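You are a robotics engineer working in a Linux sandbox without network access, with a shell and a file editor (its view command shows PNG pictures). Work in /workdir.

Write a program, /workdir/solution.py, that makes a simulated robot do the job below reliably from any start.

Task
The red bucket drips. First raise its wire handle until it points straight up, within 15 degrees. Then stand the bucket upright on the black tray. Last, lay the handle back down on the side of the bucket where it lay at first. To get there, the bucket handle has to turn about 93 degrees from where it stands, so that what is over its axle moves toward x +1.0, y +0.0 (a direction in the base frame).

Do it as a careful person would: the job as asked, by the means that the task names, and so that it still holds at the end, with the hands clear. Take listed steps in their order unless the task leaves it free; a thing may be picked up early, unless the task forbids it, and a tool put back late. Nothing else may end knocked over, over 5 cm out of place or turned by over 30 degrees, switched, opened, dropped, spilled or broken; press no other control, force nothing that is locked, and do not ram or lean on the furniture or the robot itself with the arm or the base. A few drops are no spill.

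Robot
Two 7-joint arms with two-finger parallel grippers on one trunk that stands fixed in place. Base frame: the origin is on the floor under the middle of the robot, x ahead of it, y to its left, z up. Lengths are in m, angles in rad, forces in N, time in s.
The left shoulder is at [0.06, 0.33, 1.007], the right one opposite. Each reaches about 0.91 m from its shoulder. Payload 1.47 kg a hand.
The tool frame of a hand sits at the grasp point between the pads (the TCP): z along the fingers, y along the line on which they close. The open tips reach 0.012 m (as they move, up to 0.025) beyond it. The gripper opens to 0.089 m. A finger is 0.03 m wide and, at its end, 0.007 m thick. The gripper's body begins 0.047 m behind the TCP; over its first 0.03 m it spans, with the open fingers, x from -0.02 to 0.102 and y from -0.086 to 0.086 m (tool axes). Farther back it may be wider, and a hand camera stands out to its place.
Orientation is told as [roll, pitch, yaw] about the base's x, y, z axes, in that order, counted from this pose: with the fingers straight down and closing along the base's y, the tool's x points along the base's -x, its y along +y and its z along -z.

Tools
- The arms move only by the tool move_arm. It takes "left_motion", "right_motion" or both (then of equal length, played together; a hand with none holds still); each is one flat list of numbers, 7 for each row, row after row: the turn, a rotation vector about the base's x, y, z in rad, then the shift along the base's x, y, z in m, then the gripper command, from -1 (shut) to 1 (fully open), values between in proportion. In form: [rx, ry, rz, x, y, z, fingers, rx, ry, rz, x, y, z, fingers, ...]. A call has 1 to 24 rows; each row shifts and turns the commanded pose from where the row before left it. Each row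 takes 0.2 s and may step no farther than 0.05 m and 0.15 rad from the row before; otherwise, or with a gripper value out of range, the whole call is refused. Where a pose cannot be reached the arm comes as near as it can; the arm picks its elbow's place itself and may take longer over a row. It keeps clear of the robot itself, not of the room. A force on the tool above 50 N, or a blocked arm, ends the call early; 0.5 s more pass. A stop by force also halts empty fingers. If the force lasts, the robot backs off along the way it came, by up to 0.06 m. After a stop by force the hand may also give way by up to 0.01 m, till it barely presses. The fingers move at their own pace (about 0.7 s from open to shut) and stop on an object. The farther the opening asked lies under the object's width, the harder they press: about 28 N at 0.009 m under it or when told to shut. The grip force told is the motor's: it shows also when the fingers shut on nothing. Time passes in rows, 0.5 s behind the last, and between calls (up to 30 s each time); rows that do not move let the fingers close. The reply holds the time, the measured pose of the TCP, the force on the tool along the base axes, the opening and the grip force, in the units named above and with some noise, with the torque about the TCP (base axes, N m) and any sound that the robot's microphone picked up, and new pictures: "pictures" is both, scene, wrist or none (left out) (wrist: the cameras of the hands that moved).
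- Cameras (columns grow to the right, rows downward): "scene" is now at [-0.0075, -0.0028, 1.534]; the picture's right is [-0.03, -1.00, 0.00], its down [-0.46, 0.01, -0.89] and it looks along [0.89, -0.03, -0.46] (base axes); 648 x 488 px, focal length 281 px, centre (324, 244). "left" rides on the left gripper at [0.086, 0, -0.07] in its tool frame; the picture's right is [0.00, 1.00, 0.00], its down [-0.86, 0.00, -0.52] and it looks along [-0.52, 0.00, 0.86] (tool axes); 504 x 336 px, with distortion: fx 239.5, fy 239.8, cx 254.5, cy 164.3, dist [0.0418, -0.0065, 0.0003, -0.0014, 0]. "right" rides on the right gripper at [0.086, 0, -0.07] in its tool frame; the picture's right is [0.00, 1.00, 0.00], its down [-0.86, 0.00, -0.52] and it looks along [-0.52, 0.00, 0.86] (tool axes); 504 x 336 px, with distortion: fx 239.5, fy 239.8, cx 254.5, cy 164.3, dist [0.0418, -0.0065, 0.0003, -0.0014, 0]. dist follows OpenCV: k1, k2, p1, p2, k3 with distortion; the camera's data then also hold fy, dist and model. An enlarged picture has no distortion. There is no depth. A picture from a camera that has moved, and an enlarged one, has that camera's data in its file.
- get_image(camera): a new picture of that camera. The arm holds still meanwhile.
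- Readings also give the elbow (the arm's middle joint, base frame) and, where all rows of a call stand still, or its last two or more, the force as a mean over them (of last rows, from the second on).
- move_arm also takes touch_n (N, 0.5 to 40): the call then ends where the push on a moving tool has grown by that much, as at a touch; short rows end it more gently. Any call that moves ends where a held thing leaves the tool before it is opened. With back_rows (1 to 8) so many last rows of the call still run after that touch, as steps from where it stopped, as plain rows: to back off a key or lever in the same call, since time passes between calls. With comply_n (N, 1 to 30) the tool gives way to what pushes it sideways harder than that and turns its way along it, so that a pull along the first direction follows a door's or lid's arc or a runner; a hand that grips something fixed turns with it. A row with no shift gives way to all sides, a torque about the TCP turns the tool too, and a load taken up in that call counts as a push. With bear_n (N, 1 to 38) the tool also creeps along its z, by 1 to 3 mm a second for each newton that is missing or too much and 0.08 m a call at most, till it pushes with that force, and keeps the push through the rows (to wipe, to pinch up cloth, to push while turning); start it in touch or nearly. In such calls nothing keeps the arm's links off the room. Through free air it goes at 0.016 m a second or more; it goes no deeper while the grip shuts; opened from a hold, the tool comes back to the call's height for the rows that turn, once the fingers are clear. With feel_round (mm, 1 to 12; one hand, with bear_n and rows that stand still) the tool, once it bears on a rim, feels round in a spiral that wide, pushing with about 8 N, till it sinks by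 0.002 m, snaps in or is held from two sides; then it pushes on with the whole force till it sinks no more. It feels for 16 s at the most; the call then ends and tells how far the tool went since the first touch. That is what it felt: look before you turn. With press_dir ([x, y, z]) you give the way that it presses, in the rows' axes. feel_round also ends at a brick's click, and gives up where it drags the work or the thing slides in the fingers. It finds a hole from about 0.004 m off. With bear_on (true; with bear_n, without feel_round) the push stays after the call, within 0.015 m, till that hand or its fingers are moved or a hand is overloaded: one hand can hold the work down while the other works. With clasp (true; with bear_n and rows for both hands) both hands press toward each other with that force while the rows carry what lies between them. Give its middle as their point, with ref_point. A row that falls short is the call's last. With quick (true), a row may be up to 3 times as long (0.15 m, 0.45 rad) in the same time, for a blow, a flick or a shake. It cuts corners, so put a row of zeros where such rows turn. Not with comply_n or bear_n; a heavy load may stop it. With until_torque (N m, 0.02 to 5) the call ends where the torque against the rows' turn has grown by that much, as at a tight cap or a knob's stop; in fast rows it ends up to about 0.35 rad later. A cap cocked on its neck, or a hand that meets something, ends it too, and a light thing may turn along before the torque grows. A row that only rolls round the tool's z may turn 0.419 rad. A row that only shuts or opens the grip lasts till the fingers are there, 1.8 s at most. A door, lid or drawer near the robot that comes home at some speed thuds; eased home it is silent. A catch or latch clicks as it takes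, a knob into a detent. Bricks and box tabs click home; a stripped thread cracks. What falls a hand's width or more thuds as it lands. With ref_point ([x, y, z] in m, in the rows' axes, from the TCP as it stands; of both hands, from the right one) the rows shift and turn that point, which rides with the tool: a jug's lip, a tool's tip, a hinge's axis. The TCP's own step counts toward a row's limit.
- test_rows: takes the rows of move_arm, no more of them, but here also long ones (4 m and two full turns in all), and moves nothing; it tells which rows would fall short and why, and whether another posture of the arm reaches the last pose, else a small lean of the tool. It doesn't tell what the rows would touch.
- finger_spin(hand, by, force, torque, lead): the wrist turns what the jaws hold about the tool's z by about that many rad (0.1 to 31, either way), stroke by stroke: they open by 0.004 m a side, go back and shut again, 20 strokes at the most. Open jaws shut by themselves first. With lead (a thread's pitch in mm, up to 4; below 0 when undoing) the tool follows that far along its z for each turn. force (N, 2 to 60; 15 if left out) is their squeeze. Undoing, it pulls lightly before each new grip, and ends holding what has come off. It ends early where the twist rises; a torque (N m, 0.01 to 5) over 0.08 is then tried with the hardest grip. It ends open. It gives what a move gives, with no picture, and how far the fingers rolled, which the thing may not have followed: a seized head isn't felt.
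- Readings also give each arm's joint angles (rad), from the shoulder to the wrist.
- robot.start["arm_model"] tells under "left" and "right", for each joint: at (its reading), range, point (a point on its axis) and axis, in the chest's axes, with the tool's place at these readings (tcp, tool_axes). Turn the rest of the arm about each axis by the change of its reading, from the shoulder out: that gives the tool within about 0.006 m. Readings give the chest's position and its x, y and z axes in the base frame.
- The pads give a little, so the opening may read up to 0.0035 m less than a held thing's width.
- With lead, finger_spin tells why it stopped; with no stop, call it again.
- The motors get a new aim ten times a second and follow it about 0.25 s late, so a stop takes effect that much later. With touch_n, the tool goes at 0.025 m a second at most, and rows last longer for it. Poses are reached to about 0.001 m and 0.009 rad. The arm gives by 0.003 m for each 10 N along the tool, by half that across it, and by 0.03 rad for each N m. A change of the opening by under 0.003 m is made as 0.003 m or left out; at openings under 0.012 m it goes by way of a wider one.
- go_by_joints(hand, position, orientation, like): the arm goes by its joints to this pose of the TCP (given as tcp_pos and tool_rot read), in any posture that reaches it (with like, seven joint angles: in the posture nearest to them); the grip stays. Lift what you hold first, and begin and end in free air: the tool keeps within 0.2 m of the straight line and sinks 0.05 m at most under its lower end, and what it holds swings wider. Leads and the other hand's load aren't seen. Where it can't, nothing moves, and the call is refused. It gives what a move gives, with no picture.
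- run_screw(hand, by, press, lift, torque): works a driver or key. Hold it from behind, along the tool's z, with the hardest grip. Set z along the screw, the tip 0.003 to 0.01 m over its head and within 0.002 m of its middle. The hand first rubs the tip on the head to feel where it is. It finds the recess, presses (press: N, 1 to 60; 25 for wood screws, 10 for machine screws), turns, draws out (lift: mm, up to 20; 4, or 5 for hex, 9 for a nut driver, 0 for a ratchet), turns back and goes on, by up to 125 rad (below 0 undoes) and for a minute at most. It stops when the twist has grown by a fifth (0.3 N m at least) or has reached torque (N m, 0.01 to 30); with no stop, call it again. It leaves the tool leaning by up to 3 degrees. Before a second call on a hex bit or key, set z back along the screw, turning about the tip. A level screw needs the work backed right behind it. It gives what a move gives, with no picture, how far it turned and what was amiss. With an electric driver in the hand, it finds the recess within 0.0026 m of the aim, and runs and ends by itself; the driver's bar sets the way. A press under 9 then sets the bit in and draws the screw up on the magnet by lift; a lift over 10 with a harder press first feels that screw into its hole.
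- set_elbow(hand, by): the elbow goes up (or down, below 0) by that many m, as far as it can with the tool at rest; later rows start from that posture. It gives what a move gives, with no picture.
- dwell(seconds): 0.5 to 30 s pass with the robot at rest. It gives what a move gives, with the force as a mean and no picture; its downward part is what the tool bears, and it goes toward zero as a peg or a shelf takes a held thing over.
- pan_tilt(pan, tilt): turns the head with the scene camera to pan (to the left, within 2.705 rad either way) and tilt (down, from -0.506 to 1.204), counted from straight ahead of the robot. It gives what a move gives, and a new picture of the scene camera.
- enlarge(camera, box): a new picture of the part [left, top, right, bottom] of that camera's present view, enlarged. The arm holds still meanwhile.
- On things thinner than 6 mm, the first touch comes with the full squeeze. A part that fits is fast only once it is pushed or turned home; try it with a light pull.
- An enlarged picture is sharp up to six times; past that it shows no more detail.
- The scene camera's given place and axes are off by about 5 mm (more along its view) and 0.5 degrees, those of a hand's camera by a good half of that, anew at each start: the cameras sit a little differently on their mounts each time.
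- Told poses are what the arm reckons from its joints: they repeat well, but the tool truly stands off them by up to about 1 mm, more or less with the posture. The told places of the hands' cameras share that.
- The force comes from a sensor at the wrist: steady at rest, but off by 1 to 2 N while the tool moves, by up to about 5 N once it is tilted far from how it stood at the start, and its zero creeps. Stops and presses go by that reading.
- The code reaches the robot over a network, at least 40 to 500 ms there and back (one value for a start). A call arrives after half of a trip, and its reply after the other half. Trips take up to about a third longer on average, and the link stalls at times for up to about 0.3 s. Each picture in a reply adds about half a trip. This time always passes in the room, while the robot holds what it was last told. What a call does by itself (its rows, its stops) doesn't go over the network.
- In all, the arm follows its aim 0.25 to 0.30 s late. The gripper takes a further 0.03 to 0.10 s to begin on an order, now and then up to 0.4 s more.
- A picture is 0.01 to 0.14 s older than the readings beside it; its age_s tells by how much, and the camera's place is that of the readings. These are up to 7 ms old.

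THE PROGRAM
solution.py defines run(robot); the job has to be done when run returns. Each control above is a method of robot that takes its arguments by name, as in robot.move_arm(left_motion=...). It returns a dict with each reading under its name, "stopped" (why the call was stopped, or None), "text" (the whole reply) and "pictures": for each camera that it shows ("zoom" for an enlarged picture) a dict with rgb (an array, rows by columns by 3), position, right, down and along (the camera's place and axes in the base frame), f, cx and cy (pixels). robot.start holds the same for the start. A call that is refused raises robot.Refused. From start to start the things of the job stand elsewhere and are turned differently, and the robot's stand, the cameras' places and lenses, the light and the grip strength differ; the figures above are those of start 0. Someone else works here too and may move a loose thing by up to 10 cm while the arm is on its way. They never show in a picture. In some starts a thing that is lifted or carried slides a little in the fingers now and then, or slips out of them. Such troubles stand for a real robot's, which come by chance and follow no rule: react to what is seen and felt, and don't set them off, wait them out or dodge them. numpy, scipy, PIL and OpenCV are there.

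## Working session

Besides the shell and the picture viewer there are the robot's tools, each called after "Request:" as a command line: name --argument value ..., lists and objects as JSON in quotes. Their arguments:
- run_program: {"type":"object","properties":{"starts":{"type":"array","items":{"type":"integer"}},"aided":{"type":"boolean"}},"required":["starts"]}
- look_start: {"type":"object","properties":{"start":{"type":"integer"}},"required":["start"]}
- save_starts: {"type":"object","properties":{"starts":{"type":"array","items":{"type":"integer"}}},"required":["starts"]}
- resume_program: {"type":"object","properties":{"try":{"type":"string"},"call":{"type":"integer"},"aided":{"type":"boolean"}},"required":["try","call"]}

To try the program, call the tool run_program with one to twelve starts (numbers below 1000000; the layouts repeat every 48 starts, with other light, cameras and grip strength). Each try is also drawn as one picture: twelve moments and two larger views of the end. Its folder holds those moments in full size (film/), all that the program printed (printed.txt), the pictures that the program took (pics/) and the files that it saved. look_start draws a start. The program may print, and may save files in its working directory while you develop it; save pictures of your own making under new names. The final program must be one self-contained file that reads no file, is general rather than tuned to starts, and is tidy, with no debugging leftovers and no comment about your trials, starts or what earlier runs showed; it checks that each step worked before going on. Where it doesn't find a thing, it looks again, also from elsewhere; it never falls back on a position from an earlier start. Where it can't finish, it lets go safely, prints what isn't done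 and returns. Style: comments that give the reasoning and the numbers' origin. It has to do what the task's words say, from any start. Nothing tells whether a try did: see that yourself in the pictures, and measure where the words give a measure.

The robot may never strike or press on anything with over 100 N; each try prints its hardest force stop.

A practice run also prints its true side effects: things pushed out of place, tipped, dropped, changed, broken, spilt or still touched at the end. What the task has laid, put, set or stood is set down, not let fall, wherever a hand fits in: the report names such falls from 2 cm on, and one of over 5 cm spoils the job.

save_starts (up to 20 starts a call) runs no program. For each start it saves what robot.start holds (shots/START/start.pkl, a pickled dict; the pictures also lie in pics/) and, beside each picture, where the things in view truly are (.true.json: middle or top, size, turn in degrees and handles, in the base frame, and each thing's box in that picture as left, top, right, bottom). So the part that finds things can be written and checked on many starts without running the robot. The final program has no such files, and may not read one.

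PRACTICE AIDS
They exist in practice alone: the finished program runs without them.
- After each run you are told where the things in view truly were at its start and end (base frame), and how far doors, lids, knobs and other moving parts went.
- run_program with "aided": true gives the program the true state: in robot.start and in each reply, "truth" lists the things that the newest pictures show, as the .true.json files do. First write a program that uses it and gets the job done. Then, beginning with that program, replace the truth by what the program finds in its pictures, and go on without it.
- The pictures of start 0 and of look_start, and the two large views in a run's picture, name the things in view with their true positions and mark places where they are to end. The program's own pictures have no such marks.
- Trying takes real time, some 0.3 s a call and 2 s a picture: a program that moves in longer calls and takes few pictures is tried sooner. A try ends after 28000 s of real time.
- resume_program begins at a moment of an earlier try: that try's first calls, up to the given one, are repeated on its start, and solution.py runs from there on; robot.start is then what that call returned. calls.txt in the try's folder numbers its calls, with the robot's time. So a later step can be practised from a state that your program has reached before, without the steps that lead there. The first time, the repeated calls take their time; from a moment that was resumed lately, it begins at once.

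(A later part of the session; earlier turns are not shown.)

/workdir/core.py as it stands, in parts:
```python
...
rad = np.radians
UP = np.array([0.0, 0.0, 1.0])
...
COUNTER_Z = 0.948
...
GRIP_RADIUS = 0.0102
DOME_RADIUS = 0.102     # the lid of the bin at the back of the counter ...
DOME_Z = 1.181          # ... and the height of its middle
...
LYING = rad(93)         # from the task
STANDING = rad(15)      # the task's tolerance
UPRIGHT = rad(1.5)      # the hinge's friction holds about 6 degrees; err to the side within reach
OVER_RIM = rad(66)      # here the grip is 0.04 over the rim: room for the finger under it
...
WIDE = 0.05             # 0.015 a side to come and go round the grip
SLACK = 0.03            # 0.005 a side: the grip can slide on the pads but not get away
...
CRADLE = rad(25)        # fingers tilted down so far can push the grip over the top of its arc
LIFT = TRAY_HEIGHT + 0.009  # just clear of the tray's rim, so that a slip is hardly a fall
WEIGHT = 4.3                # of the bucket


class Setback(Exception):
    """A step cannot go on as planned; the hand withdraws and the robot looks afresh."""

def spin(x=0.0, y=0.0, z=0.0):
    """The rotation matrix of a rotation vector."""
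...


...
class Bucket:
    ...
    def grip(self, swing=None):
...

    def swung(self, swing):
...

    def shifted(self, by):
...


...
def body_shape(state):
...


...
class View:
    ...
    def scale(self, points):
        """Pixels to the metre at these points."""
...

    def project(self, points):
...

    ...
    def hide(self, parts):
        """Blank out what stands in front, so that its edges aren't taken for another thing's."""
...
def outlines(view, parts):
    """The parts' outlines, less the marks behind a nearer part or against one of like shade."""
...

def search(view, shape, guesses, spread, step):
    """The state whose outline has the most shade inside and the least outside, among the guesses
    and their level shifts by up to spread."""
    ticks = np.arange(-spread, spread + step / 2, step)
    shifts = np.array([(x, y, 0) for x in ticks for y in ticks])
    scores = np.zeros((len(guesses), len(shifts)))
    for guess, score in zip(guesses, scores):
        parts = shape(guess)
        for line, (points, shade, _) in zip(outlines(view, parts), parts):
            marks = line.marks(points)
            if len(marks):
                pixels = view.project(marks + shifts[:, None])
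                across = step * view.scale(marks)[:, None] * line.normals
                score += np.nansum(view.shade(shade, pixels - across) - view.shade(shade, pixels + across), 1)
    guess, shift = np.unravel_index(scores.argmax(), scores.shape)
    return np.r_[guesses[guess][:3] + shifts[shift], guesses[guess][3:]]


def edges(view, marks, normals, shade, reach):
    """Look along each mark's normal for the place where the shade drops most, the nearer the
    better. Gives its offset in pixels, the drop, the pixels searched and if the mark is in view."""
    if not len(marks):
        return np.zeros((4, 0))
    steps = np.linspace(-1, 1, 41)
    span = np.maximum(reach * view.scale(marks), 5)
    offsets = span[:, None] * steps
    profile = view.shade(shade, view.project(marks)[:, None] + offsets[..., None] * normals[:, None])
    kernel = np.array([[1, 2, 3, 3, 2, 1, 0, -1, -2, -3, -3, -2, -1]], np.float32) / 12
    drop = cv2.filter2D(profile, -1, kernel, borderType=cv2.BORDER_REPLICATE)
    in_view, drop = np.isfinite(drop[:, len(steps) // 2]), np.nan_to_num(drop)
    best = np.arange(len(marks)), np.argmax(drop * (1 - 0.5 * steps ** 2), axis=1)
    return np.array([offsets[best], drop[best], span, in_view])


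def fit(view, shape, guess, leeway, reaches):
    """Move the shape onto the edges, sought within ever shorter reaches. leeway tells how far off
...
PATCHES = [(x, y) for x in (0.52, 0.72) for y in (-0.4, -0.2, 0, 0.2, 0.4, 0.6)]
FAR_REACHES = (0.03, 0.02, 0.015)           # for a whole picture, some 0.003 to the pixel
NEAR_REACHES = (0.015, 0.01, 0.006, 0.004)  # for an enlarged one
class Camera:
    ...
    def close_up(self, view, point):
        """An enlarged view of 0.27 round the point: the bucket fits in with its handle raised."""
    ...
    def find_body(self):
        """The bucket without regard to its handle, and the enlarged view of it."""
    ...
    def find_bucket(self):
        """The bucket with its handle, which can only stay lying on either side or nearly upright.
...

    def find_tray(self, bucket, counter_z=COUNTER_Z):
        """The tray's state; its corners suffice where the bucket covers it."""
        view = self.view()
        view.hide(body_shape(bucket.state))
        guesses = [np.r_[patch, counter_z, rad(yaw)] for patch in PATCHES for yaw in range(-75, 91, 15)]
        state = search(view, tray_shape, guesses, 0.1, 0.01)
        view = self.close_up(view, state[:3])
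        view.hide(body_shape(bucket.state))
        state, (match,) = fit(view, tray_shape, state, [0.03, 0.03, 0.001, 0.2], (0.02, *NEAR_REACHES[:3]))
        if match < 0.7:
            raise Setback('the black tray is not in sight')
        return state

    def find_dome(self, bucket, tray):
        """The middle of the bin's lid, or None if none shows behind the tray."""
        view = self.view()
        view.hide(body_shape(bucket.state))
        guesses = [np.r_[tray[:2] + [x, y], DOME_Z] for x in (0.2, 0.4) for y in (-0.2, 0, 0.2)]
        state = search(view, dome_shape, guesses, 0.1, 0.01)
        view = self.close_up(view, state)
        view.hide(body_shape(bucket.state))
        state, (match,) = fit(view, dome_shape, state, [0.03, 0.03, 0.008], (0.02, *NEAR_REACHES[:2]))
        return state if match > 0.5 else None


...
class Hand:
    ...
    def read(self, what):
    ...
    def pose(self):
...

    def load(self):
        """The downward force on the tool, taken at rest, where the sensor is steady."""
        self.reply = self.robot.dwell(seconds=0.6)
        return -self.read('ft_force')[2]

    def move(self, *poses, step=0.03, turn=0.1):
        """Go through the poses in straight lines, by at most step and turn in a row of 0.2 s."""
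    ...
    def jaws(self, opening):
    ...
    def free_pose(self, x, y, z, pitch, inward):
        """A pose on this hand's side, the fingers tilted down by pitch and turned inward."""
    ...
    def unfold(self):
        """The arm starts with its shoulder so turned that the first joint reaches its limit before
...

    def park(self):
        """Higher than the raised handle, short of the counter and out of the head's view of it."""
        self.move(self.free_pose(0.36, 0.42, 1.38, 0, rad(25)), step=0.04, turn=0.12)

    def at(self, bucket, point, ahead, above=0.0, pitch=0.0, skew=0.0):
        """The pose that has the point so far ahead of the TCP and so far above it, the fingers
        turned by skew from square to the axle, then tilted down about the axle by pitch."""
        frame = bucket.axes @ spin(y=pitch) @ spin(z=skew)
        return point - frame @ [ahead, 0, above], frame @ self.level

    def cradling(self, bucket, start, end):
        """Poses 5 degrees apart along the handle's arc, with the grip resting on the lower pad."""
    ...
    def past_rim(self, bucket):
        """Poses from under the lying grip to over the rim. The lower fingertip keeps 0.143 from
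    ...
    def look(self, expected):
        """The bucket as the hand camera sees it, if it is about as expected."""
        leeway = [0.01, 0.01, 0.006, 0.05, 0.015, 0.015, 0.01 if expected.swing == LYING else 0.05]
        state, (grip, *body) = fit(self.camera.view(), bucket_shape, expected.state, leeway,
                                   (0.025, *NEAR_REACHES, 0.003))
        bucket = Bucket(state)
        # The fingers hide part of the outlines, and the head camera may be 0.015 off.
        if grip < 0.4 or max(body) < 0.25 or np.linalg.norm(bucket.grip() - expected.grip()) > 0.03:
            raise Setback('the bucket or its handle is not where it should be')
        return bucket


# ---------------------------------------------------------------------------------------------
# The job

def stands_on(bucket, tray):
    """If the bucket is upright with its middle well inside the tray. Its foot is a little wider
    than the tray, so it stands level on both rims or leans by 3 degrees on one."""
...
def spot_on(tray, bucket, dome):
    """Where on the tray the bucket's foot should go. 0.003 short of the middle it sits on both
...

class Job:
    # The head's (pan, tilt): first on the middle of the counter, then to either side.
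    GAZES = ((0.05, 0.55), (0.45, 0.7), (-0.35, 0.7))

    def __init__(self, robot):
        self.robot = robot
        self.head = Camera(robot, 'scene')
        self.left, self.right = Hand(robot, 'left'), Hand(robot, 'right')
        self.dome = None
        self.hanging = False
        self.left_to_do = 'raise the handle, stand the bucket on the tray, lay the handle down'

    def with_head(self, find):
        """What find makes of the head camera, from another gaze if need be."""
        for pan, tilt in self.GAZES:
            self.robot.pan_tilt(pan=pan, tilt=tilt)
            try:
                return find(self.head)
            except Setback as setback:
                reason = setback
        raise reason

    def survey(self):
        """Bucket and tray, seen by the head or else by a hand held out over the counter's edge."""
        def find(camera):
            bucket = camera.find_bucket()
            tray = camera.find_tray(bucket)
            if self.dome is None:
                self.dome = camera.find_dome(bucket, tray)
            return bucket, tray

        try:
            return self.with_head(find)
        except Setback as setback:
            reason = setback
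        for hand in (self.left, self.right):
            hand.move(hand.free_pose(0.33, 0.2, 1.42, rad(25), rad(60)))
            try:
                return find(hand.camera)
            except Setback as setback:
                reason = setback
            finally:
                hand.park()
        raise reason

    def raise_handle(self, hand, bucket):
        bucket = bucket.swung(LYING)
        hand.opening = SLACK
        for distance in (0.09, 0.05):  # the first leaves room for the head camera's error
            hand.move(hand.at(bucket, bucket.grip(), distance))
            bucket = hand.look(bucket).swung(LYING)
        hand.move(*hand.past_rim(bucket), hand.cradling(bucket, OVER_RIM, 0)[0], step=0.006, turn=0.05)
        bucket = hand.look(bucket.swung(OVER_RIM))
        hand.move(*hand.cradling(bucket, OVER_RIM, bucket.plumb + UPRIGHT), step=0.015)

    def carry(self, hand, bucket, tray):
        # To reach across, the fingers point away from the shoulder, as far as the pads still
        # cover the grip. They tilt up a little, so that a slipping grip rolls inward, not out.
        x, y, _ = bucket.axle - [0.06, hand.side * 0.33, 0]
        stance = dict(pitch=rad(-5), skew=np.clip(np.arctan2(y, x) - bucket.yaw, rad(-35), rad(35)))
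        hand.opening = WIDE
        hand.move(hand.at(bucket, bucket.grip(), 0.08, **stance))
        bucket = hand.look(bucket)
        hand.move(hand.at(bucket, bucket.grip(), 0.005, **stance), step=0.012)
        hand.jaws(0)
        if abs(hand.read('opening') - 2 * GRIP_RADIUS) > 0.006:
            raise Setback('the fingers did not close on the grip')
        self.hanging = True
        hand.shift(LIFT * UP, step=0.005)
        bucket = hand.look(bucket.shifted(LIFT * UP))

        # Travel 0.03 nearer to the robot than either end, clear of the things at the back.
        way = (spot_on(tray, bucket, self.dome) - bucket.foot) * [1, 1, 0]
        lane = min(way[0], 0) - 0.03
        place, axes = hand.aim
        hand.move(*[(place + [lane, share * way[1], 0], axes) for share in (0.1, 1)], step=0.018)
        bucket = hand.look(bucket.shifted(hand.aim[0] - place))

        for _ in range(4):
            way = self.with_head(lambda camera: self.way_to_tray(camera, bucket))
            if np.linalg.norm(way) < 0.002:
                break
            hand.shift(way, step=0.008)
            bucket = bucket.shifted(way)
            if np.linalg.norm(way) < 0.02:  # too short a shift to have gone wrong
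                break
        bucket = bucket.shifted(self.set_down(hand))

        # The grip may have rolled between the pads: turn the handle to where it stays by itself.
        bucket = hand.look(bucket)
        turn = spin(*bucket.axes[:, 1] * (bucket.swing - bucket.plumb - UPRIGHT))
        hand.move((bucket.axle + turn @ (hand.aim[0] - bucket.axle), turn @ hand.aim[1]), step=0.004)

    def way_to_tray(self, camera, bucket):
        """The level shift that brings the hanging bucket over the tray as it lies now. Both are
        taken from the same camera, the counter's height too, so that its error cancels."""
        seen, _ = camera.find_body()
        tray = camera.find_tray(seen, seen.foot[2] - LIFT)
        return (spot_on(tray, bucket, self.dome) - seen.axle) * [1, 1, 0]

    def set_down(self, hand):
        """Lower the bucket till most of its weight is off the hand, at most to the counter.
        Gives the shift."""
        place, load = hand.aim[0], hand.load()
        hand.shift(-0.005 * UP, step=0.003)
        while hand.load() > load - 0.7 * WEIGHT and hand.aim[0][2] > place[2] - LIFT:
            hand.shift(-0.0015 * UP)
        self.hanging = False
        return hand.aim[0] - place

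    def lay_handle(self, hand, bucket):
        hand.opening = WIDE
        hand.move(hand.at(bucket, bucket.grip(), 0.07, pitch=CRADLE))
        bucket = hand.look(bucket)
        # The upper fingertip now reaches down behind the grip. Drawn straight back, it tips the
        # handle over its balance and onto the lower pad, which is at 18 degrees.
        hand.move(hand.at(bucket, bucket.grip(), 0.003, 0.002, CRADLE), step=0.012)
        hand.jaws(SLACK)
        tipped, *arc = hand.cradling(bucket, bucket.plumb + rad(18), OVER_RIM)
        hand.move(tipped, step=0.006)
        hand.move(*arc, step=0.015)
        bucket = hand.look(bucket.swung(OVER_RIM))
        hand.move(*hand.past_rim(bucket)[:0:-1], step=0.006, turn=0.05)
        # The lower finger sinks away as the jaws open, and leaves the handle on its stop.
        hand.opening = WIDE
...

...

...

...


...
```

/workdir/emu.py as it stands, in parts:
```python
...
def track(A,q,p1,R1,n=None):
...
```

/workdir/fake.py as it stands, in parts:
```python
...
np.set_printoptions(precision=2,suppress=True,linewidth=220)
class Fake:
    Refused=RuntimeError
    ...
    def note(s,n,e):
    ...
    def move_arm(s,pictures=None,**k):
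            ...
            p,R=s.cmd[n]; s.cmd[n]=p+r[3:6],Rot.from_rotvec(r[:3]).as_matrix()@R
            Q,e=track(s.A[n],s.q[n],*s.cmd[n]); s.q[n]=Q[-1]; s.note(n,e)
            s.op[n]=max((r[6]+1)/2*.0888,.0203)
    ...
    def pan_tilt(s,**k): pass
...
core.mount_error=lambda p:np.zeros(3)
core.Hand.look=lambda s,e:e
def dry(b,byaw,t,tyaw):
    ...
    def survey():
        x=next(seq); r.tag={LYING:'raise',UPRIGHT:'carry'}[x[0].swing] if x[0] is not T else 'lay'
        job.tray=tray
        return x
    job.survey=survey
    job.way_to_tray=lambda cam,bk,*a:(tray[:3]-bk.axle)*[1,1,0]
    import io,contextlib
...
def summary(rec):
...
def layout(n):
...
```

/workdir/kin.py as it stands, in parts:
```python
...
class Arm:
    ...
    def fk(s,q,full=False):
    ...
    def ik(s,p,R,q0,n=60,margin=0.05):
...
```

```bash
cd /workdir && cp core.py core_v1.py && python3 - <<'E'
s=open('core.py').read()
def rep(a,b):
    global s
    assert s.count(a)==1,(s.count(a),a)
    s=s.replace(a,b)
rep("DOME_RADIUS = 0.102     #","DOME_RADIUS = 0.1043    #")
a=s.index("def search(view"); b=s.index("def edges(view")
s=s[:a]+'''def contrast(view, shape, state, step, shifts=np.zeros((1, 3))):
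    """For each shift of the shape, how much more of its shade lies a step inside its outline than
    outside. It is a mean over the marks in view, so a half hidden thing can win; 30 marks of no
    contrast are counted in, so that a mere sliver can't."""
    parts, drops = shape(state), [np.zeros((len(shifts), 30))]
    for line, (points, shade, _) in zip(outlines(view, parts), parts):
        marks = line.marks(points)
        if len(marks):
            pixels = view.project(marks + shifts[:, None])
            across = step * view.scale(marks)[:, None] * line.normals
            drops.append(view.shade(shade, pixels - across) - view.shade(shade, pixels + across))
    return np.nanmean(np.hstack(drops), axis=1)


def search(view, shape, guesses, spread, step):
    """The state of most contrast among the guesses and their level shifts by up to spread."""
    ticks = np.arange(-spread, spread + step / 2, step)
    shifts = np.array([(x, y, 0) for x in ticks for y in ticks])
    scores = np.array([contrast(view, shape, guess, step, shifts) for guess in guesses])
    guess, shift = np.unravel_index(scores.argmax(), scores.shape)
    return np.r_[guesses[guess][:3] + shifts[shift], guesses[guess][3:]]


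'''+s[b:]
a=s.index("    def find_tray(self"); b=s.index("    def find_dome(self")
s=s[:a]+'''    def find_tray(self, bucket, last_seen, counter_z=COUNTER_Z):
        """The tray's state. Where the bucket covers it, a corner or two may be all that shows
        among other dark things, so several likely places are fitted before one is chosen."""
        view = self.view()
        view.hide(body_shape(bucket.state))
        leeway = [0.03, 0.03, 0.001, 0.2]
        guesses = [search(view, tray_shape, [np.r_[patch, counter_z, rad(yaw)] for yaw in range(-75, 91, 15)],
                          0.1, 0.01) for patch in PATCHES]
        if last_seen is not None:
            guesses.append(np.r_[last_seen[:2], counter_z, last_seen[3]])
        state = max((fit(view, tray_shape, guess, leeway, FAR_REACHES)[0] for guess in guesses),
                    key=lambda state: contrast(view, tray_shape, state, 0.006)[0])
        view = self.close_up(view, state[:3])
        view.hide(body_shape(bucket.state))
        state, (match,) = fit(view, tray_shape, state, leeway, NEAR_REACHES[:3])
        if match < 0.7:
            raise Setback('the black tray is not in sight')
        return state

'''+s[b:]
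a=s.index("    def park(self):"); b=s.index("    def at(self, bucket")
s=s[:a]+'''    def overhead(self, pose):
        """The pose at the parking height, and no nearer to the robot than when parked. By way of
        it the wrist passes in front of the shoulder; over it, the elbow would swing round."""
        return np.array([max(pose[0][0], PARK_X), pose[0][1], PARK_Z]), pose[1]

    def park(self):
        self.move(self.free_pose(PARK_X, 0.42, PARK_Z, 0, rad(25)), step=0.04, turn=0.12)

    def back_out(self, bucket):
        """Draw the open fingers off the handle and rise to the parking height."""
        self.shift(-0.035 * self.aim[1][:, 2], step=0.012)
        if self.aim[0][2] > bucket.axle[2] + 0.05:
            # Should the handle tip after the lower finger, it slides off within this way.
            self.shift(-0.1 * bucket.axes[:, 0], step=0.02)
        else:
            self.shift(0.08 * UP)
        self.move(self.overhead(self.aim))

'''+s[b:]
rep('''    def load(self):''','''    def holding(self):
        return abs(self.read('opening') - 2 * GRIP_RADIUS) < 0.006

    def load(self):''')
rep('''WEIGHT = 4.3                # of the bucket
''','''WEIGHT = 4.3                # of the bucket

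# A parked hand is higher than the raised handle, short of the counter and out of the head's view.
PARK_X, PARK_Z = 0.39, 1.38
''')
rep('''            raise Setback('the bucket or its handle is not where it should be')
        return bucket
''','''            raise Setback('the bucket or its handle is not where it should be')
        return bucket

    def straighten(self, expected):
        """Look at the handle and turn it about its axle to where it stays up by itself."""
        bucket = self.look(expected)
        turn = spin(*bucket.axes[:, 1] * (bucket.swing - bucket.plumb - UPRIGHT))
        self.move((bucket.axle + turn @ (self.aim[0] - bucket.axle), turn @ self.aim[1]), step=0.004)
''')
a=s.index("class Job:")
s=s[:a]+'''class Job:
    # The head's (pan, tilt): first on the middle of the counter, then to either side.
    GAZES = ((0.05, 0.55), (0.45, 0.7), (-0.35, 0.7))

    def __init__(self, robot):
        self.robot = robot
        self.head = Camera(robot, 'scene')
        self.left, self.right = Hand(robot, 'left'), Hand(robot, 'right')
        self.tray = self.dome = None  # as last seen
        self.left_to_do = 'raise the handle, stand the bucket on the tray, lay the handle down'

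    def with_head(self, find):
        """What find makes of the head camera, from another gaze if need be."""
        for pan, tilt in self.GAZES:
            self.robot.pan_tilt(pan=pan, tilt=tilt)
            try:
                return find(self.head)
            except Setback as setback:
                reason = setback
        raise reason

    def survey(self):
        """Find the things with the head, or else with a hand held out toward the counter's edge.
        Gives the bucket."""
        def find(camera):
            bucket = camera.find_bucket()
            self.tray = camera.find_tray(bucket, self.tray)
            if self.dome is None:
                self.dome = camera.find_dome(bucket, self.tray)
            return bucket

        try:
            return self.with_head(find)
        except Setback as setback:
            reason = setback
        for hand in (self.left, self.right):
            hand.move(hand.free_pose(0.33, 0.2, 1.42, rad(25), rad(60)))
            try:
                return find(hand.camera)
            except Setback as setback:
                reason = setback
            finally:
                hand.park()
        raise reason

    def raise_handle(self, hand, bucket):
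        bucket = bucket.swung(LYING)
        hand.opening = SLACK
        hand.move(hand.overhead(hand.at(bucket, bucket.grip(), 0.09)))
        for distance in (0.09, 0.05):  # the first leaves room for the head camera's error
            hand.move(hand.at(bucket, bucket.grip(), distance))
            bucket = hand.look(bucket).swung(LYING)
        hand.move(*hand.past_rim(bucket), hand.cradling(bucket, OVER_RIM, 0)[0], step=0.006, turn=0.05)
        bucket = hand.look(bucket.swung(OVER_RIM))
        # Near the top 0.001 of height makes a degree, so do the last few degrees by sight.
        nearly = bucket.plumb + rad(6)
        hand.move(*hand.cradling(bucket, OVER_RIM, nearly), step=0.015)
        hand.straighten(bucket.swung(nearly))

    def carry(self, hand, bucket):
        # To reach across, the fingers point away from the shoulder, as far as the pads still
        # cover the grip. They tilt up a little, so that a slipping grip rolls inward, not out.
        x, y, _ = bucket.axle - [0.06, hand.side * 0.33, 0]
        stance = dict(pitch=rad(-5), skew=np.clip(np.arctan2(y, x) - bucket.yaw, rad(-35), rad(35)))
        hand.opening = WIDE
        hand.move(hand.at(bucket, bucket.grip(), 0.08, **stance))
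        bucket = hand.look(bucket)
        hand.move(hand.at(bucket, bucket.grip(), 0.005, **stance), step=0.012)
        hand.jaws(0)
        if not hand.holding():
            raise Setback('the fingers did not close on the grip')
        taken_at = hand.aim[0]

        def carried():
            """Where the bucket should be by now."""
            return bucket.shifted(hand.aim[0] - taken_at)

        try:
            hand.shift(LIFT * UP, step=0.005)
            # Travel 0.03 nearer to the robot than either end, clear of the things at the back.
            way = spot_on(self.tray, bucket, self.dome) - hand.look(carried()).axle
            lane = min(way[0], 0) - 0.03
            place, axes = hand.aim
            hand.move(*[(place + [lane, share * way[1], 0], axes) for share in (0.1, 1)], step=0.018)
            for _ in range(4):
                way = self.with_head(lambda camera: self.way_to_tray(camera, bucket))
                hand.shift(way, step=0.008)
                if np.linalg.norm(way) < 0.02:  # too short a shift to have gone wrong
                    break
        finally:
            if hand.holding():
                self.set_down(hand, taken_at[2])
                hand.straighten(carried())  # the grip may have rolled, or the bucket come to lean

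    def way_to_tray(self, camera, bucket):
        """The level shift that brings the hanging bucket over the tray as it lies now. Both are
        taken from the same camera, the counter's height too, so that its error cancels."""
        seen, _ = camera.find_body()
        self.tray = camera.find_tray(seen, self.tray, seen.foot[2] - LIFT)
        return (spot_on(self.tray, bucket, self.dome) - seen.axle) * [1, 1, 0]

    def set_down(self, hand, counter_level):
        """Lower the bucket till most of its weight is off the hand, at most to the counter."""
        load = hand.load()
        hand.shift(-0.005 * UP, step=0.003)
        while hand.load() > load - 0.7 * WEIGHT and hand.aim[0][2] > counter_level:
            hand.shift(-0.0015 * UP)

    def lay_handle(self, hand, bucket):
        hand.opening = WIDE
        hand.move(hand.at(bucket, bucket.grip(), 0.07, pitch=CRADLE))
        bucket = hand.look(bucket)
        # The upper fingertip now reaches down behind the grip. Drawn straight back, it tips the
        # handle over its balance and onto the lower pad, which is at 18 degrees.
        hand.move(hand.at(bucket, bucket.grip(), 0.003, 0.002, CRADLE), step=0.012)
        hand.jaws(SLACK)
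        tipped, *arc = hand.cradling(bucket, bucket.plumb + rad(18), OVER_RIM)
        hand.move(tipped, step=0.006)
        hand.move(*arc, step=0.015)
        bucket = hand.look(bucket.swung(OVER_RIM))
        hand.move(*hand.past_rim(bucket)[:0:-1], step=0.006, turn=0.05)
        # The lower finger sinks away as the jaws open, and leaves the handle on its stop.
        hand.opening = WIDE
        hand.move(hand.at(bucket, bucket.grip(LYING), 0.022), step=0.004)

    def withdraw(self, hand, bucket):
        """Let go and park. Each part is tried even if the one before was cut short."""
        for part in (lambda: hand.jaws(WIDE), lambda: hand.back_out(bucket), hand.park):
            try:
                part()
            except Setback as setback:
                print(f'While letting go, {setback}.')

    def next_step(self, bucket):
        """The step that is due and the hand for it, or None if all is done."""
        nearer = self.left if bucket.axle[1] > 0 else self.right
        standing, placed = abs(bucket.swing - bucket.plumb) < STANDING, stands_on(bucket, self.tray)
        print(f'The handle is at {np.degrees(bucket.swing):.0f} degrees; the bucket leans by '
              f'{np.degrees(bucket.tilt):.0f} and is {"on" if placed else "off"} the tray.')
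        self.left_to_do = 'lay the handle down'
        if not placed:
            self.left_to_do = 'stand the bucket on the tray, ' + self.left_to_do
        if standing and placed:
            return self.lay_handle, nearer
        if standing:
            return self.carry, self.left if self.tray[1] > 0 else self.right
        if bucket.swing < 0:
            raise Setback('the handle lies on the far side, out of reach')
        if not placed:
            self.left_to_do = 'raise the handle, ' + self.left_to_do
            return self.raise_handle, nearer
        return None

    def do(self):
        """Tells if the job got done. A Setback out of here leaves both hands free."""
        for hand in (self.left, self.right):
            hand.unfold()
            hand.park()
        for _ in range(12):  # three steps and the last look, with two more tries for each
            bucket = self.survey()
            due = self.next_step(bucket)
            if due is None:
                return True
            step, hand = due
            try:
                step(hand, bucket)
            except Setback as setback:
                print(f'Setback: {setback}.')
            self.withdraw(hand, bucket)
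        return False


def run(robot):
    job = Job(robot)
    try:
        done = job.do()
    except Setback as setback:
        print(f'Setback: {setback}.')
        done = False
    print('Done.' if done else f'Not done: {job.left_to_do}.')
'''
open('core.py','w').write(s)

s=open('fake.py').read()
rep("Q,e=track(s.A[n],s.q[n],*s.cmd[n]); s.q[n]=Q[-1]; s.note(n,e)","s.q[n],e=step(s.A[n],s.q[n],p,R,*s.cmd[n]); s.note(n,e)")
rep("class Fake:",'''PAR=np.array([-0.0527, -0.1221, 0.527, 0.0934, 0.1106, -0.2363, -0.3551, 0.0173, 0.1818, 0.2577])
def step(A,q,p0,R0,p1,R1,par=PAR):
    mid=A.rng.mean(1); half=np.diff(A.rng,axis=1)[:,0]/2; W=np.exp(par[:7]); rv=Rot.from_matrix(R1@R0.T).as_rotvec()
    sc=min(1,max(np.linalg.norm(p1-p0)/.04,np.linalg.norm(rv)/.12))
    for k in(.5,1):
        p=p0+(p1-p0)*k; R=Rot.from_rotvec(rv*k).as_matrix()@R0
        for it in range(4):
            pp,RR,P,Ax=A.fk(q,True); e=np.r_[p-pp,0.3*Rot.from_matrix(R@RR.T).as_rotvec()]
            J=np.vstack([np.cross(Ax,pp-P).T,0.3*Ax.T]); u=(q-mid)/half
            g=(-par[7]*u-par[8]*np.sign(u)*np.maximum(par[9]-(half-abs(q-mid)),0))*(it==0)*NULL(sc)
            Jp=(J/W).T@np.linalg.inv((J/W)@J.T+1e-5*np.eye(6)); d=g+Jp@(e-J@g)
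            q=np.clip(q+d*min(1,.3/(abs(d).max()+1e-9)),A.rng[:,0],A.rng[:,1])
        if np.linalg.norm(e)>1e-3: q,_=A.ik(p,R,q,n=10,margin=0)
    return q,np.linalg.norm(A.fk(q)[0]-p1)
NULL=lambda sc:sc
class Fake:''')
rep("""        job.tray=tray
        return x""","""        job.tray=tray
        return x[0]""")
rep("job.way_to_tray=lambda cam,bk,*a:(tray[:3]-bk.axle)*[1,1,0]","job.way_to_tray=lambda cam,bk,*a:(tray[:3]-(job.left if t[1]>0 else job.right).aim[0])*[1,1,0]")
rep("core.Hand.look=lambda s,e:e","core.Hand.look=lambda s,e:e")
open('fake.py','w').write(s)
E
OMP_NUM_THREADS=1 python3 fake.py
```

```text
10                                      raise r sv0.097 lim0.00q3 e  0 dq0.18 elx 0.15 q1end-1.35 | carry l sv0.059 lim0.30q2 e  0 dq0.17 elx 0.07 q1end-1.89 | lay l sv0.102 lim0.00q3 e  0 dq0.17 elx 0.12 q1end-1.45 | 
20                                      raise r sv0.078 lim0.08q3 e  0 dq0.17 elx 0.07 q1end-1.63 | carry l sv0.016 lim0.30q2 e  0 dq0.27 elx 0.09 q1end-2.07 | lay l sv0.077 lim0.28q3 e  0 dq0.24 elx-0.03 q1end-1.96 | 
36                                      raise r sv0.074 lim0.27q3 e  0 dq0.19 elx 0.04 q1end-1.73 | carry l sv0.009 lim0.29q1 e  0 dq0.29 elx 0.10 q1end-2.76 | lay l sv0.000 lim0.00q1 e 59 dq1.13 elx-1.00 q1end-1.32 | ['Setback: the left hand fell short of its goal.', 'While letting go, the left hand fell short of its goal.']
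17                                      raise r sv0.079 lim0.20q3 e  0 dq0.16 elx 0.07 q1end-1.69 | carry l sv0.054 lim0.31q2 e  0 dq0.16 elx 0.07 q1end-1.98 | lay l sv0.102 lim0.08q3 e  0 dq0.18 elx 0.04 q1end-1.71 | 
37                                      raise r sv0.087 lim0.06q3 e  0 dq0.17 elx 0.11 q1end-1.49 | carry l sv0.046 lim0.30q2 e  0 dq0.10 elx 0.09 q1end-1.99 | lay l sv0.090 lim0.12q3 e  0 dq0.20 elx 0.01 q1end-1.81 | 
47                                      raise r sv0.094 lim0.11q3 e  0 dq0.17 elx 0.05 q1end-1.66 | carry l sv0.040 lim0.30q2 e  0 dq0.20 elx 0.09 q1end-1.98 | lay l sv0.096 lim0.12q3 e  0 dq0.16 elx 0.08 q1end-1.57 | 
14                                      raise r sv0.048 lim0.07q3 e  0 dq0.18 elx 0.08 q1end-1.59 | carry l sv0.043 lim0.30q2 e  0 dq0.11 elx 0.10 q1end-1.98 | lay l sv0.102 lim0.11q3 e  0 dq0.21 elx 0.03 q1end-1.74 | 
26                                      raise r sv0.022 lim0.23q3 e  0 dq0.40 elx 0.06 q1end-1.69 | carry l sv0.034 lim0.30q2 e  0 dq0.12 elx 0.18 q1end-2.08 | lay l sv0.063 lim0.43q3 e  0 dq0.24 elx-0.04 q1end-2.02 | 
31                                      raise r sv0.048 lim0.07q3 e  0 dq0.18 elx 0.08 q1end-1.59 | carry l sv0.042 lim0.30q2 e  0 dq0.11 elx 0.13 q1end-2.04 | lay l sv0.070 lim0.25q3 e  0 dq0.21 elx-0.03 q1end-1.96 | 
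2                                       raise r sv0.058 lim0.24q3 e  0 dq0.19 elx 0.05 q1end-1.71 | carry l sv0.014 lim0.30q2 e  0 dq0.25 elx 0.10 q1end-2.06 | lay l sv0.072 lim0.31q3 e  0 dq0.23 elx-0.01 q1end-1.91 | 
((0.63, -0.15), 0, (0.56, 0.33), 0)     raise r sv0.078 lim0.08q3 e  0 dq0.17 elx 0.07 q1end-1.63 | carry l sv0.053 lim0.30q2 e  0 dq0.13 elx 0.10 q1end-2.01 | lay l sv0.066 lim0.13q4 e  0 dq0.20 elx-0.03 q1end-1.96 | 
((0.53, -0.15), 0, (0.47, 0.16), 0)     raise r sv0.097 lim0.00q3 e  0 dq0.18 elx 0.15 q1end-1.35 | carry l sv0.068 lim0.30q2 e  0 dq0.14 elx 0.09 q1end-1.80 | lay l sv0.098 lim0.00q3 e  1 dq0.16 elx 0.21 q1end-1.24 | 
((0.53, -0.15), 0, (0.5, 0.25), 0)      raise r sv0.097 lim0.00q3 e  0 dq0.18 elx 0.15 q1end-1.35 | carry l sv0.068 lim0.30q2 e  0 dq0.14 elx 0.09 q1end-1.91 | lay l sv0.058 lim0.00q3 e  1 dq1.00 elx 0.34 q1end-1.20 | 
((0.53, -0.15), 0, (0.52, 0.06), 0)     raise r sv0.097 lim0.00q3 e  0 dq0.18 elx 0.15 q1end-1.35 | carry l sv0.068 lim0.30q2 e  0 dq0.15 elx 0.07 q1end-1.79 | lay l sv0.109 lim0.10q3 e  0 dq0.18 elx 0.14 q1end-1.44 | 
((0.63, -0.2), 15, (0.56, 0.12), 0)     raise r sv0.086 lim0.21q4 e  0 dq0.14 elx 0.05 q1end-1.73 | carry l sv0.026 lim0.29q5 e  0 dq0.35 elx 0.07 q1end 0.54 | lay l sv0.011 lim0.00q6 e 24 dq0.71 elx-1.00 q1end-1.37 | ['Setback: the left hand fell short of its goal.', 'While letting go, the left hand fell short of its goal.', 'While letting go, the left hand fell short of its goal.']
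((0.63, -0.2), -15, (0.56, 0.22), 0)    raise r sv0.068 lim0.01q3 e  0 dq0.21 elx 0.09 q1end-1.54 | carry l sv0.027 lim0.30q2 e  0 dq0.16 elx 0.10 q1end-2.01 | lay l sv0.050 lim0.17q4 e  0 dq0.17 elx-0.03 q1end-1.97 | 
((0.69, -0.3), 0, (0.66, 0.2), 0)       raise r sv0.097 lim0.31q2 e  0 dq0.17 elx 0.04 q1end-1.77 | carry l sv0.011 lim0.00q5 e 40 dq0.97 elx 0.36 q1end-1.27 | lay l sv0.113 lim0.13q3 e  0 dq0.17 elx 0.17 q1end-1.52 | ['Setback: the left hand fell short of its goal.', 'While letting go, the left hand fell short of its goal.']
((0.55, -0.1), 0, (0.66, 0.2), 0)       raise r sv0.102 lim0.03q3 e  0 dq0.16 elx 0.13 q1end-1.44 | carry l sv0.040 lim0.30q2 e  0 dq0.09 elx 0.08 q1end-1.98 | lay l sv0.067 lim0.28q3 e  0 dq0.20 elx 0.02 q1end-1.80 | 
((0.63, 0.01), 0, (0.66, 0.3), 0)       raise l sv0.047 lim0.10q3 e  0 dq0.24 elx 0.11 q1end-1.54 | carry l sv0.066 lim0.24q2 e  0 dq0.09 elx 0.19 q1end-1.95 | lay l sv0.089 lim0.35q3 e  0 dq0.25 elx-0.01 q1end-1.90 | 
((0.63, -0.25), 0, (0.63, -0.01), 0)    raise r sv0.092 lim0.15q3 e  0 dq0.18 elx 0.04 q1end-1.70 | carry r sv0.107 lim0.24q2 e  0 dq0.14 elx 0.13 q1end-1.58 | lay r sv0.023 lim0.15q3 e  0 dq0.30 elx 0.16 q1end-1.43 | 
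((0.68, -0.1), 0, (0.67, 0.42), 0)      raise r sv0.022 lim0.23q3 e  0 dq0.40 elx 0.06 q1end-1.69 | carry l sv0.034 lim0.30q2 e  0 dq0.13 elx 0.17 q1end-2.11 | lay l sv0.036 lim0.47q1 e  0 dq0.22 elx-0.06 q1end-2.09 | 
```

```bash
cd /workdir && cat > f2.py <<'E'
from fake import *
import fake
for px in(.36,.39):
    core.PARK_X=px
    rec,msg=dry(*layout(36))
    print(px,summary(rec))
    for k in [k for k in rec if k['tag']=='carry'][:30:2]: print(k['p'],k['q'],k['el'],round(k['sv'],3))
E
python3 f2.py
```

```text
0.36 raise r sv0.071 lim0.26q3 e  0 dq0.17 elx 0.03 q1end-1.75 | carry l sv0.007 lim0.00q6 e  0 dq0.30 elx 0.09 q1end-1.30 | lay l sv0.000 lim0.01q6 e 57 dq0.63 elx-1.00 q1end-1.29 | 
[0.37 0.39 1.38] [-1.71  1.78  2.77  2.34 -1.27  1.03 -1.21] [0.04 0.63 0.99] 0.132
[0.4  0.34 1.37] [-1.68  1.7   2.7   2.38 -1.38  0.93 -1.09] [0.05 0.63 1.02] 0.124
[0.42 0.29 1.37] [-1.64  1.59  2.62  2.39 -1.51  0.83 -0.95] [0.07 0.62 1.05] 0.113
[0.44 0.24 1.36] [-1.58  1.46  2.55  2.37 -1.65  0.75 -0.8 ] [0.09 0.62 1.08] 0.103
[0.47 0.18 1.36] [-1.5   1.32  2.47  2.31 -1.8   0.69 -0.64] [0.11 0.6  1.12] 0.097
[0.49 0.13 1.36] [-1.39  1.19  2.39  2.23 -1.94  0.66 -0.5 ] [0.14 0.58 1.15] 0.094
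[0.51 0.08 1.35] [-1.25  1.07  2.29  2.13 -2.06  0.64 -0.37] [0.17 0.55 1.18] 0.093
[0.54 0.03 1.35] [-1.08  0.97  2.18  2.01 -2.16  0.63 -0.28] [0.2  0.51 1.2 ] 0.093
[ 0.56 -0.02  1.34] [-0.88  0.89  2.03  1.86 -2.23  0.61 -0.22] [0.23 0.46 1.21] 0.092
[ 0.58 -0.08  1.34] [-0.65  0.86  1.87  1.69 -2.29  0.6  -0.21] [0.26 0.42 1.21] 0.09
[ 0.61 -0.13  1.33] [-0.38  0.89  1.73  1.49 -2.34  0.59 -0.25] [0.29 0.37 1.2 ] 0.086
[ 0.63 -0.16  1.33] [-0.2   0.94  1.65  1.32 -2.35  0.57 -0.32] [0.3  0.33 1.18] 0.081
[ 0.65 -0.18  1.33] [-0.1   0.98  1.61  1.19 -2.33  0.54 -0.4 ] [0.31 0.3  1.17] 0.075
[ 0.66 -0.19  1.34] [ 0.02  1.03  1.59  1.04 -2.31  0.51 -0.49] [0.31 0.27 1.16] 0.067
[ 0.68 -0.2   1.34] [ 0.15  1.08  1.57  0.85 -2.27  0.48 -0.62] [0.31 0.24 1.15] 0.054
0.39 raise r sv0.074 lim0.27q3 e  0 dq0.19 elx 0.04 q1end-1.73 | carry l sv0.009 lim0.29q1 e  0 dq0.29 elx 0.10 q1end-2.76 | lay l sv0.000 lim0.00q1 e 59 dq1.13 elx-1.00 q1end-1.32 | 
[0.4  0.39 1.38] [-1.67  1.75  2.71  2.3  -1.33  1.   -1.21] [0.05 0.63 1.  ] 0.129
[0.42 0.34 1.37] [-1.64  1.67  2.64  2.34 -1.44  0.89 -1.08] [0.06 0.63 1.02] 0.12
[0.44 0.28 1.37] [-1.59  1.55  2.57  2.35 -1.57  0.8  -0.94] [0.08 0.62 1.06] 0.11
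[0.47 0.23 1.36] [-1.53  1.42  2.49  2.32 -1.71  0.73 -0.78] [0.1  0.61 1.09] 0.101
[0.49 0.17 1.36] [-1.43  1.29  2.42  2.26 -1.86  0.68 -0.62] [0.13 0.59 1.13] 0.096
[0.51 0.12 1.35] [-1.31  1.17  2.34  2.17 -1.99  0.66 -0.48] [0.16 0.57 1.16] 0.095
[0.53 0.06 1.35] [-1.16  1.06  2.23  2.07 -2.11  0.65 -0.37] [0.19 0.53 1.18] 0.094
[0.55 0.01 1.35] [-0.98  0.97  2.11  1.94 -2.2   0.64 -0.29] [0.22 0.49 1.2 ] 0.094
[ 0.58 -0.05  1.34] [-0.76  0.91  1.97  1.79 -2.27  0.62 -0.24] [0.25 0.45 1.2 ] 0.093
[ 0.6  -0.1   1.34] [-0.51  0.9   1.82  1.6  -2.32  0.61 -0.25] [0.28 0.39 1.2 ] 0.09
[ 0.62 -0.16  1.33] [-0.25  0.95  1.69  1.38 -2.36  0.59 -0.31] [0.3  0.34 1.18] 0.085
[ 0.64 -0.17  1.33] [-0.15  0.98  1.65  1.26 -2.35  0.57 -0.38] [0.31 0.31 1.17] 0.08
[ 0.65 -0.18  1.34] [-0.04  1.02  1.62  1.12 -2.34  0.54 -0.46] [0.31 0.29 1.16] 0.072
[ 0.67 -0.19  1.34] [ 0.08  1.07  1.6   0.96 -2.31  0.51 -0.56] [0.31 0.26 1.15] 0.062
[ 0.68 -0.2   1.34] [ 0.15  1.09  1.59  0.85 -2.28  0.48 -0.63] [0.31 0.24 1.14] 0.054
```

```bash
cd /workdir && cat > f2.py <<'E'
from fake import *
import fake
for n in(36,20):
    rec,msg=dry(*layout(n))
    print(summary(rec))
    for k in [k for k in rec if k['tag']=='carry'][30::3]: print(k['p'],k['q'],k['el'],round(k['sv'],3))
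E
python3 f2.py
```

```text
raise r sv0.074 lim0.27q3 e  0 dq0.19 elx 0.04 q1end-1.73 | carry l sv0.009 lim0.29q1 e  0 dq0.29 elx 0.10 q1end-2.76 | lay l sv0.000 lim0.00q1 e 59 dq1.13 elx-1.00 q1end-1.32 | 
[ 0.68 -0.2   1.35] [ 0.18  1.09  1.6   0.81 -2.25  0.48 -0.68] [0.31 0.23 1.14] 0.051
[ 0.68 -0.2   1.36] [ 0.23  1.08  1.6   0.74 -2.2   0.48 -0.76] [0.3  0.22 1.15] 0.045
[ 0.65 -0.17  1.36] [-0.06  0.95  1.59  1.11 -2.23  0.52 -0.49] [0.3  0.29 1.18] 0.07
[ 0.65 -0.12  1.36] [-0.3   0.88  1.61  1.28 -2.18  0.45 -0.41] [0.29 0.35 1.2 ] 0.068
[ 0.65 -0.06  1.36] [-0.51  0.82  1.65  1.4  -2.14  0.35 -0.35] [0.27 0.39 1.21] 0.061
[ 0.65 -0.01  1.36] [-0.71  0.77  1.68  1.49 -2.09  0.25 -0.33] [0.25 0.42 1.22] 0.052
[0.65 0.05 1.36] [-0.89  0.75  1.71  1.55 -2.03  0.13 -0.34] [0.22 0.45 1.23] 0.043
[0.65 0.1  1.36] [-1.06  0.71  1.71  1.6  -1.92 -0.01 -0.41] [0.2  0.47 1.23] 0.03
[0.66 0.12 1.36] [-1.04  0.67  1.61  1.57 -1.75 -0.1  -0.53] [0.2  0.46 1.24] 0.017
[0.69 0.12 1.36] [-0.94  0.71  1.55  1.53 -1.56 -0.08 -0.77] [0.22 0.46 1.23] 0.018
[0.71 0.12 1.36] [-0.85  0.8   1.56  1.47 -1.47 -0.02 -0.96] [0.24 0.45 1.21] 0.028
[0.71 0.12 1.36] [-0.85  0.79  1.53  1.47 -1.5  -0.04 -0.91] [0.24 0.45 1.21] 0.025
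[0.71 0.12 1.35] [-0.85  0.78  1.51  1.47 -1.53 -0.06 -0.87] [0.24 0.45 1.21] 0.021
[0.71 0.12 1.35] [-0.85  0.77  1.5   1.47 -1.54 -0.07 -0.85] [0.24 0.45 1.21] 0.02
[0.68 0.14 1.35] [-1.01  0.67  1.52  1.55 -1.68 -0.16 -0.61] [0.2  0.46 1.23] 0.009
[0.62 0.14 1.35] [-1.27  0.76  1.85  1.74 -2.02 -0.03 -0.32] [0.16 0.5  1.23] 0.038
[0.58 0.14 1.36] [-1.48  0.69  2.    1.83 -1.95 -0.06 -0.29] [0.12 0.5  1.25] 0.034
[0.54 0.2  1.38] [-2.08  0.51  2.25  1.87 -1.88 -0.38 -0.09] [0.04 0.45 1.28] 0.035
[0.47 0.3  1.38] [-2.51  0.61  2.42  1.91 -2.11 -0.59  0.17] [-0.03  0.44  1.27] 0.067
[0.41 0.39 1.38] [-2.72  0.69  2.38  1.86 -2.24 -0.81  0.3 ] [-0.07  0.43  1.26] 0.094
raise r sv0.078 lim0.08q3 e  0 dq0.17 elx 0.07 q1end-1.63 | carry l sv0.016 lim0.30q2 e  0 dq0.27 elx 0.09 q1end-2.07 | lay l sv0.077 lim0.28q3 e  0 dq0.24 elx-0.03 q1end-1.96 | 
[ 0.62 -0.15  1.36] [-0.24  0.88  1.65  1.33 -2.28  0.59 -0.33] [0.29 0.33 1.2 ] 0.082
[ 0.61 -0.12  1.36] [-0.39  0.8   1.69  1.45 -2.24  0.57 -0.26] [0.27 0.36 1.21] 0.083
[ 0.59 -0.08  1.36] [-0.62  0.73  1.78  1.59 -2.21  0.51 -0.18] [0.24 0.4  1.23] 0.079
[ 0.59 -0.03  1.36] [-0.85  0.72  1.88  1.69 -2.18  0.42 -0.16] [0.22 0.43 1.24] 0.072
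[0.59 0.02 1.36] [-1.05  0.75  1.96  1.77 -2.15  0.33 -0.19] [0.19 0.47 1.23] 0.065
[0.59 0.08 1.36] [-1.22  0.79  2.01  1.82 -2.09  0.23 -0.26] [0.17 0.49 1.23] 0.057
[0.59 0.13 1.36] [-1.37  0.82  2.02  1.86 -1.98  0.11 -0.37] [0.15 0.51 1.22] 0.044
[0.59 0.19 1.36] [-1.55  0.76  1.99  1.9  -1.74 -0.07 -0.56] [0.11 0.52 1.23] 0.019
[0.59 0.24 1.36] [-1.56  0.99  2.04  2.01 -1.37  0.05 -1.1 ] [0.11 0.56 1.19] 0.04
[0.59 0.29 1.36] [-1.55  1.2   2.1   2.03 -1.24  0.2  -1.37] [0.11 0.59 1.14] 0.063
[0.6  0.31 1.36] [-1.51  1.25  2.1   1.98 -1.2   0.25 -1.46] [0.12 0.6  1.13] 0.07
[0.62 0.31 1.36] [-1.44  1.23  2.06  1.92 -1.2   0.24 -1.49] [0.14 0.59 1.13] 0.07
[0.63 0.31 1.36] [-1.43  1.23  2.05  1.91 -1.2   0.23 -1.5 ] [0.14 0.59 1.13] 0.069
[0.63 0.31 1.35] [-1.43  1.23  2.04  1.92 -1.21  0.22 -1.49] [0.14 0.59 1.13] 0.067
[0.63 0.31 1.35] [-1.44  1.24  2.03  1.93 -1.21  0.21 -1.49] [0.14 0.59 1.13] 0.067
[0.61 0.32 1.35] [-1.5   1.28  2.07  1.99 -1.19  0.24 -1.52] [0.12 0.6  1.12] 0.07
[0.56 0.33 1.35] [-1.65  1.33  2.15  2.13 -1.17  0.26 -1.49] [0.08 0.61 1.11] 0.073
[0.5  0.33 1.35] [-1.8   1.4   2.26  2.29 -1.14  0.31 -1.45] [0.03 0.62 1.09] 0.078
[0.47 0.35 1.38] [-1.85  1.42  2.38  2.25 -1.06  0.43 -1.45] [0.02 0.61 1.09] 0.094
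[0.39 0.42 1.38] [-2.07  1.6   2.57  2.31 -0.93  0.7  -1.45] [-0.05  0.6   1.04] 0.118
```

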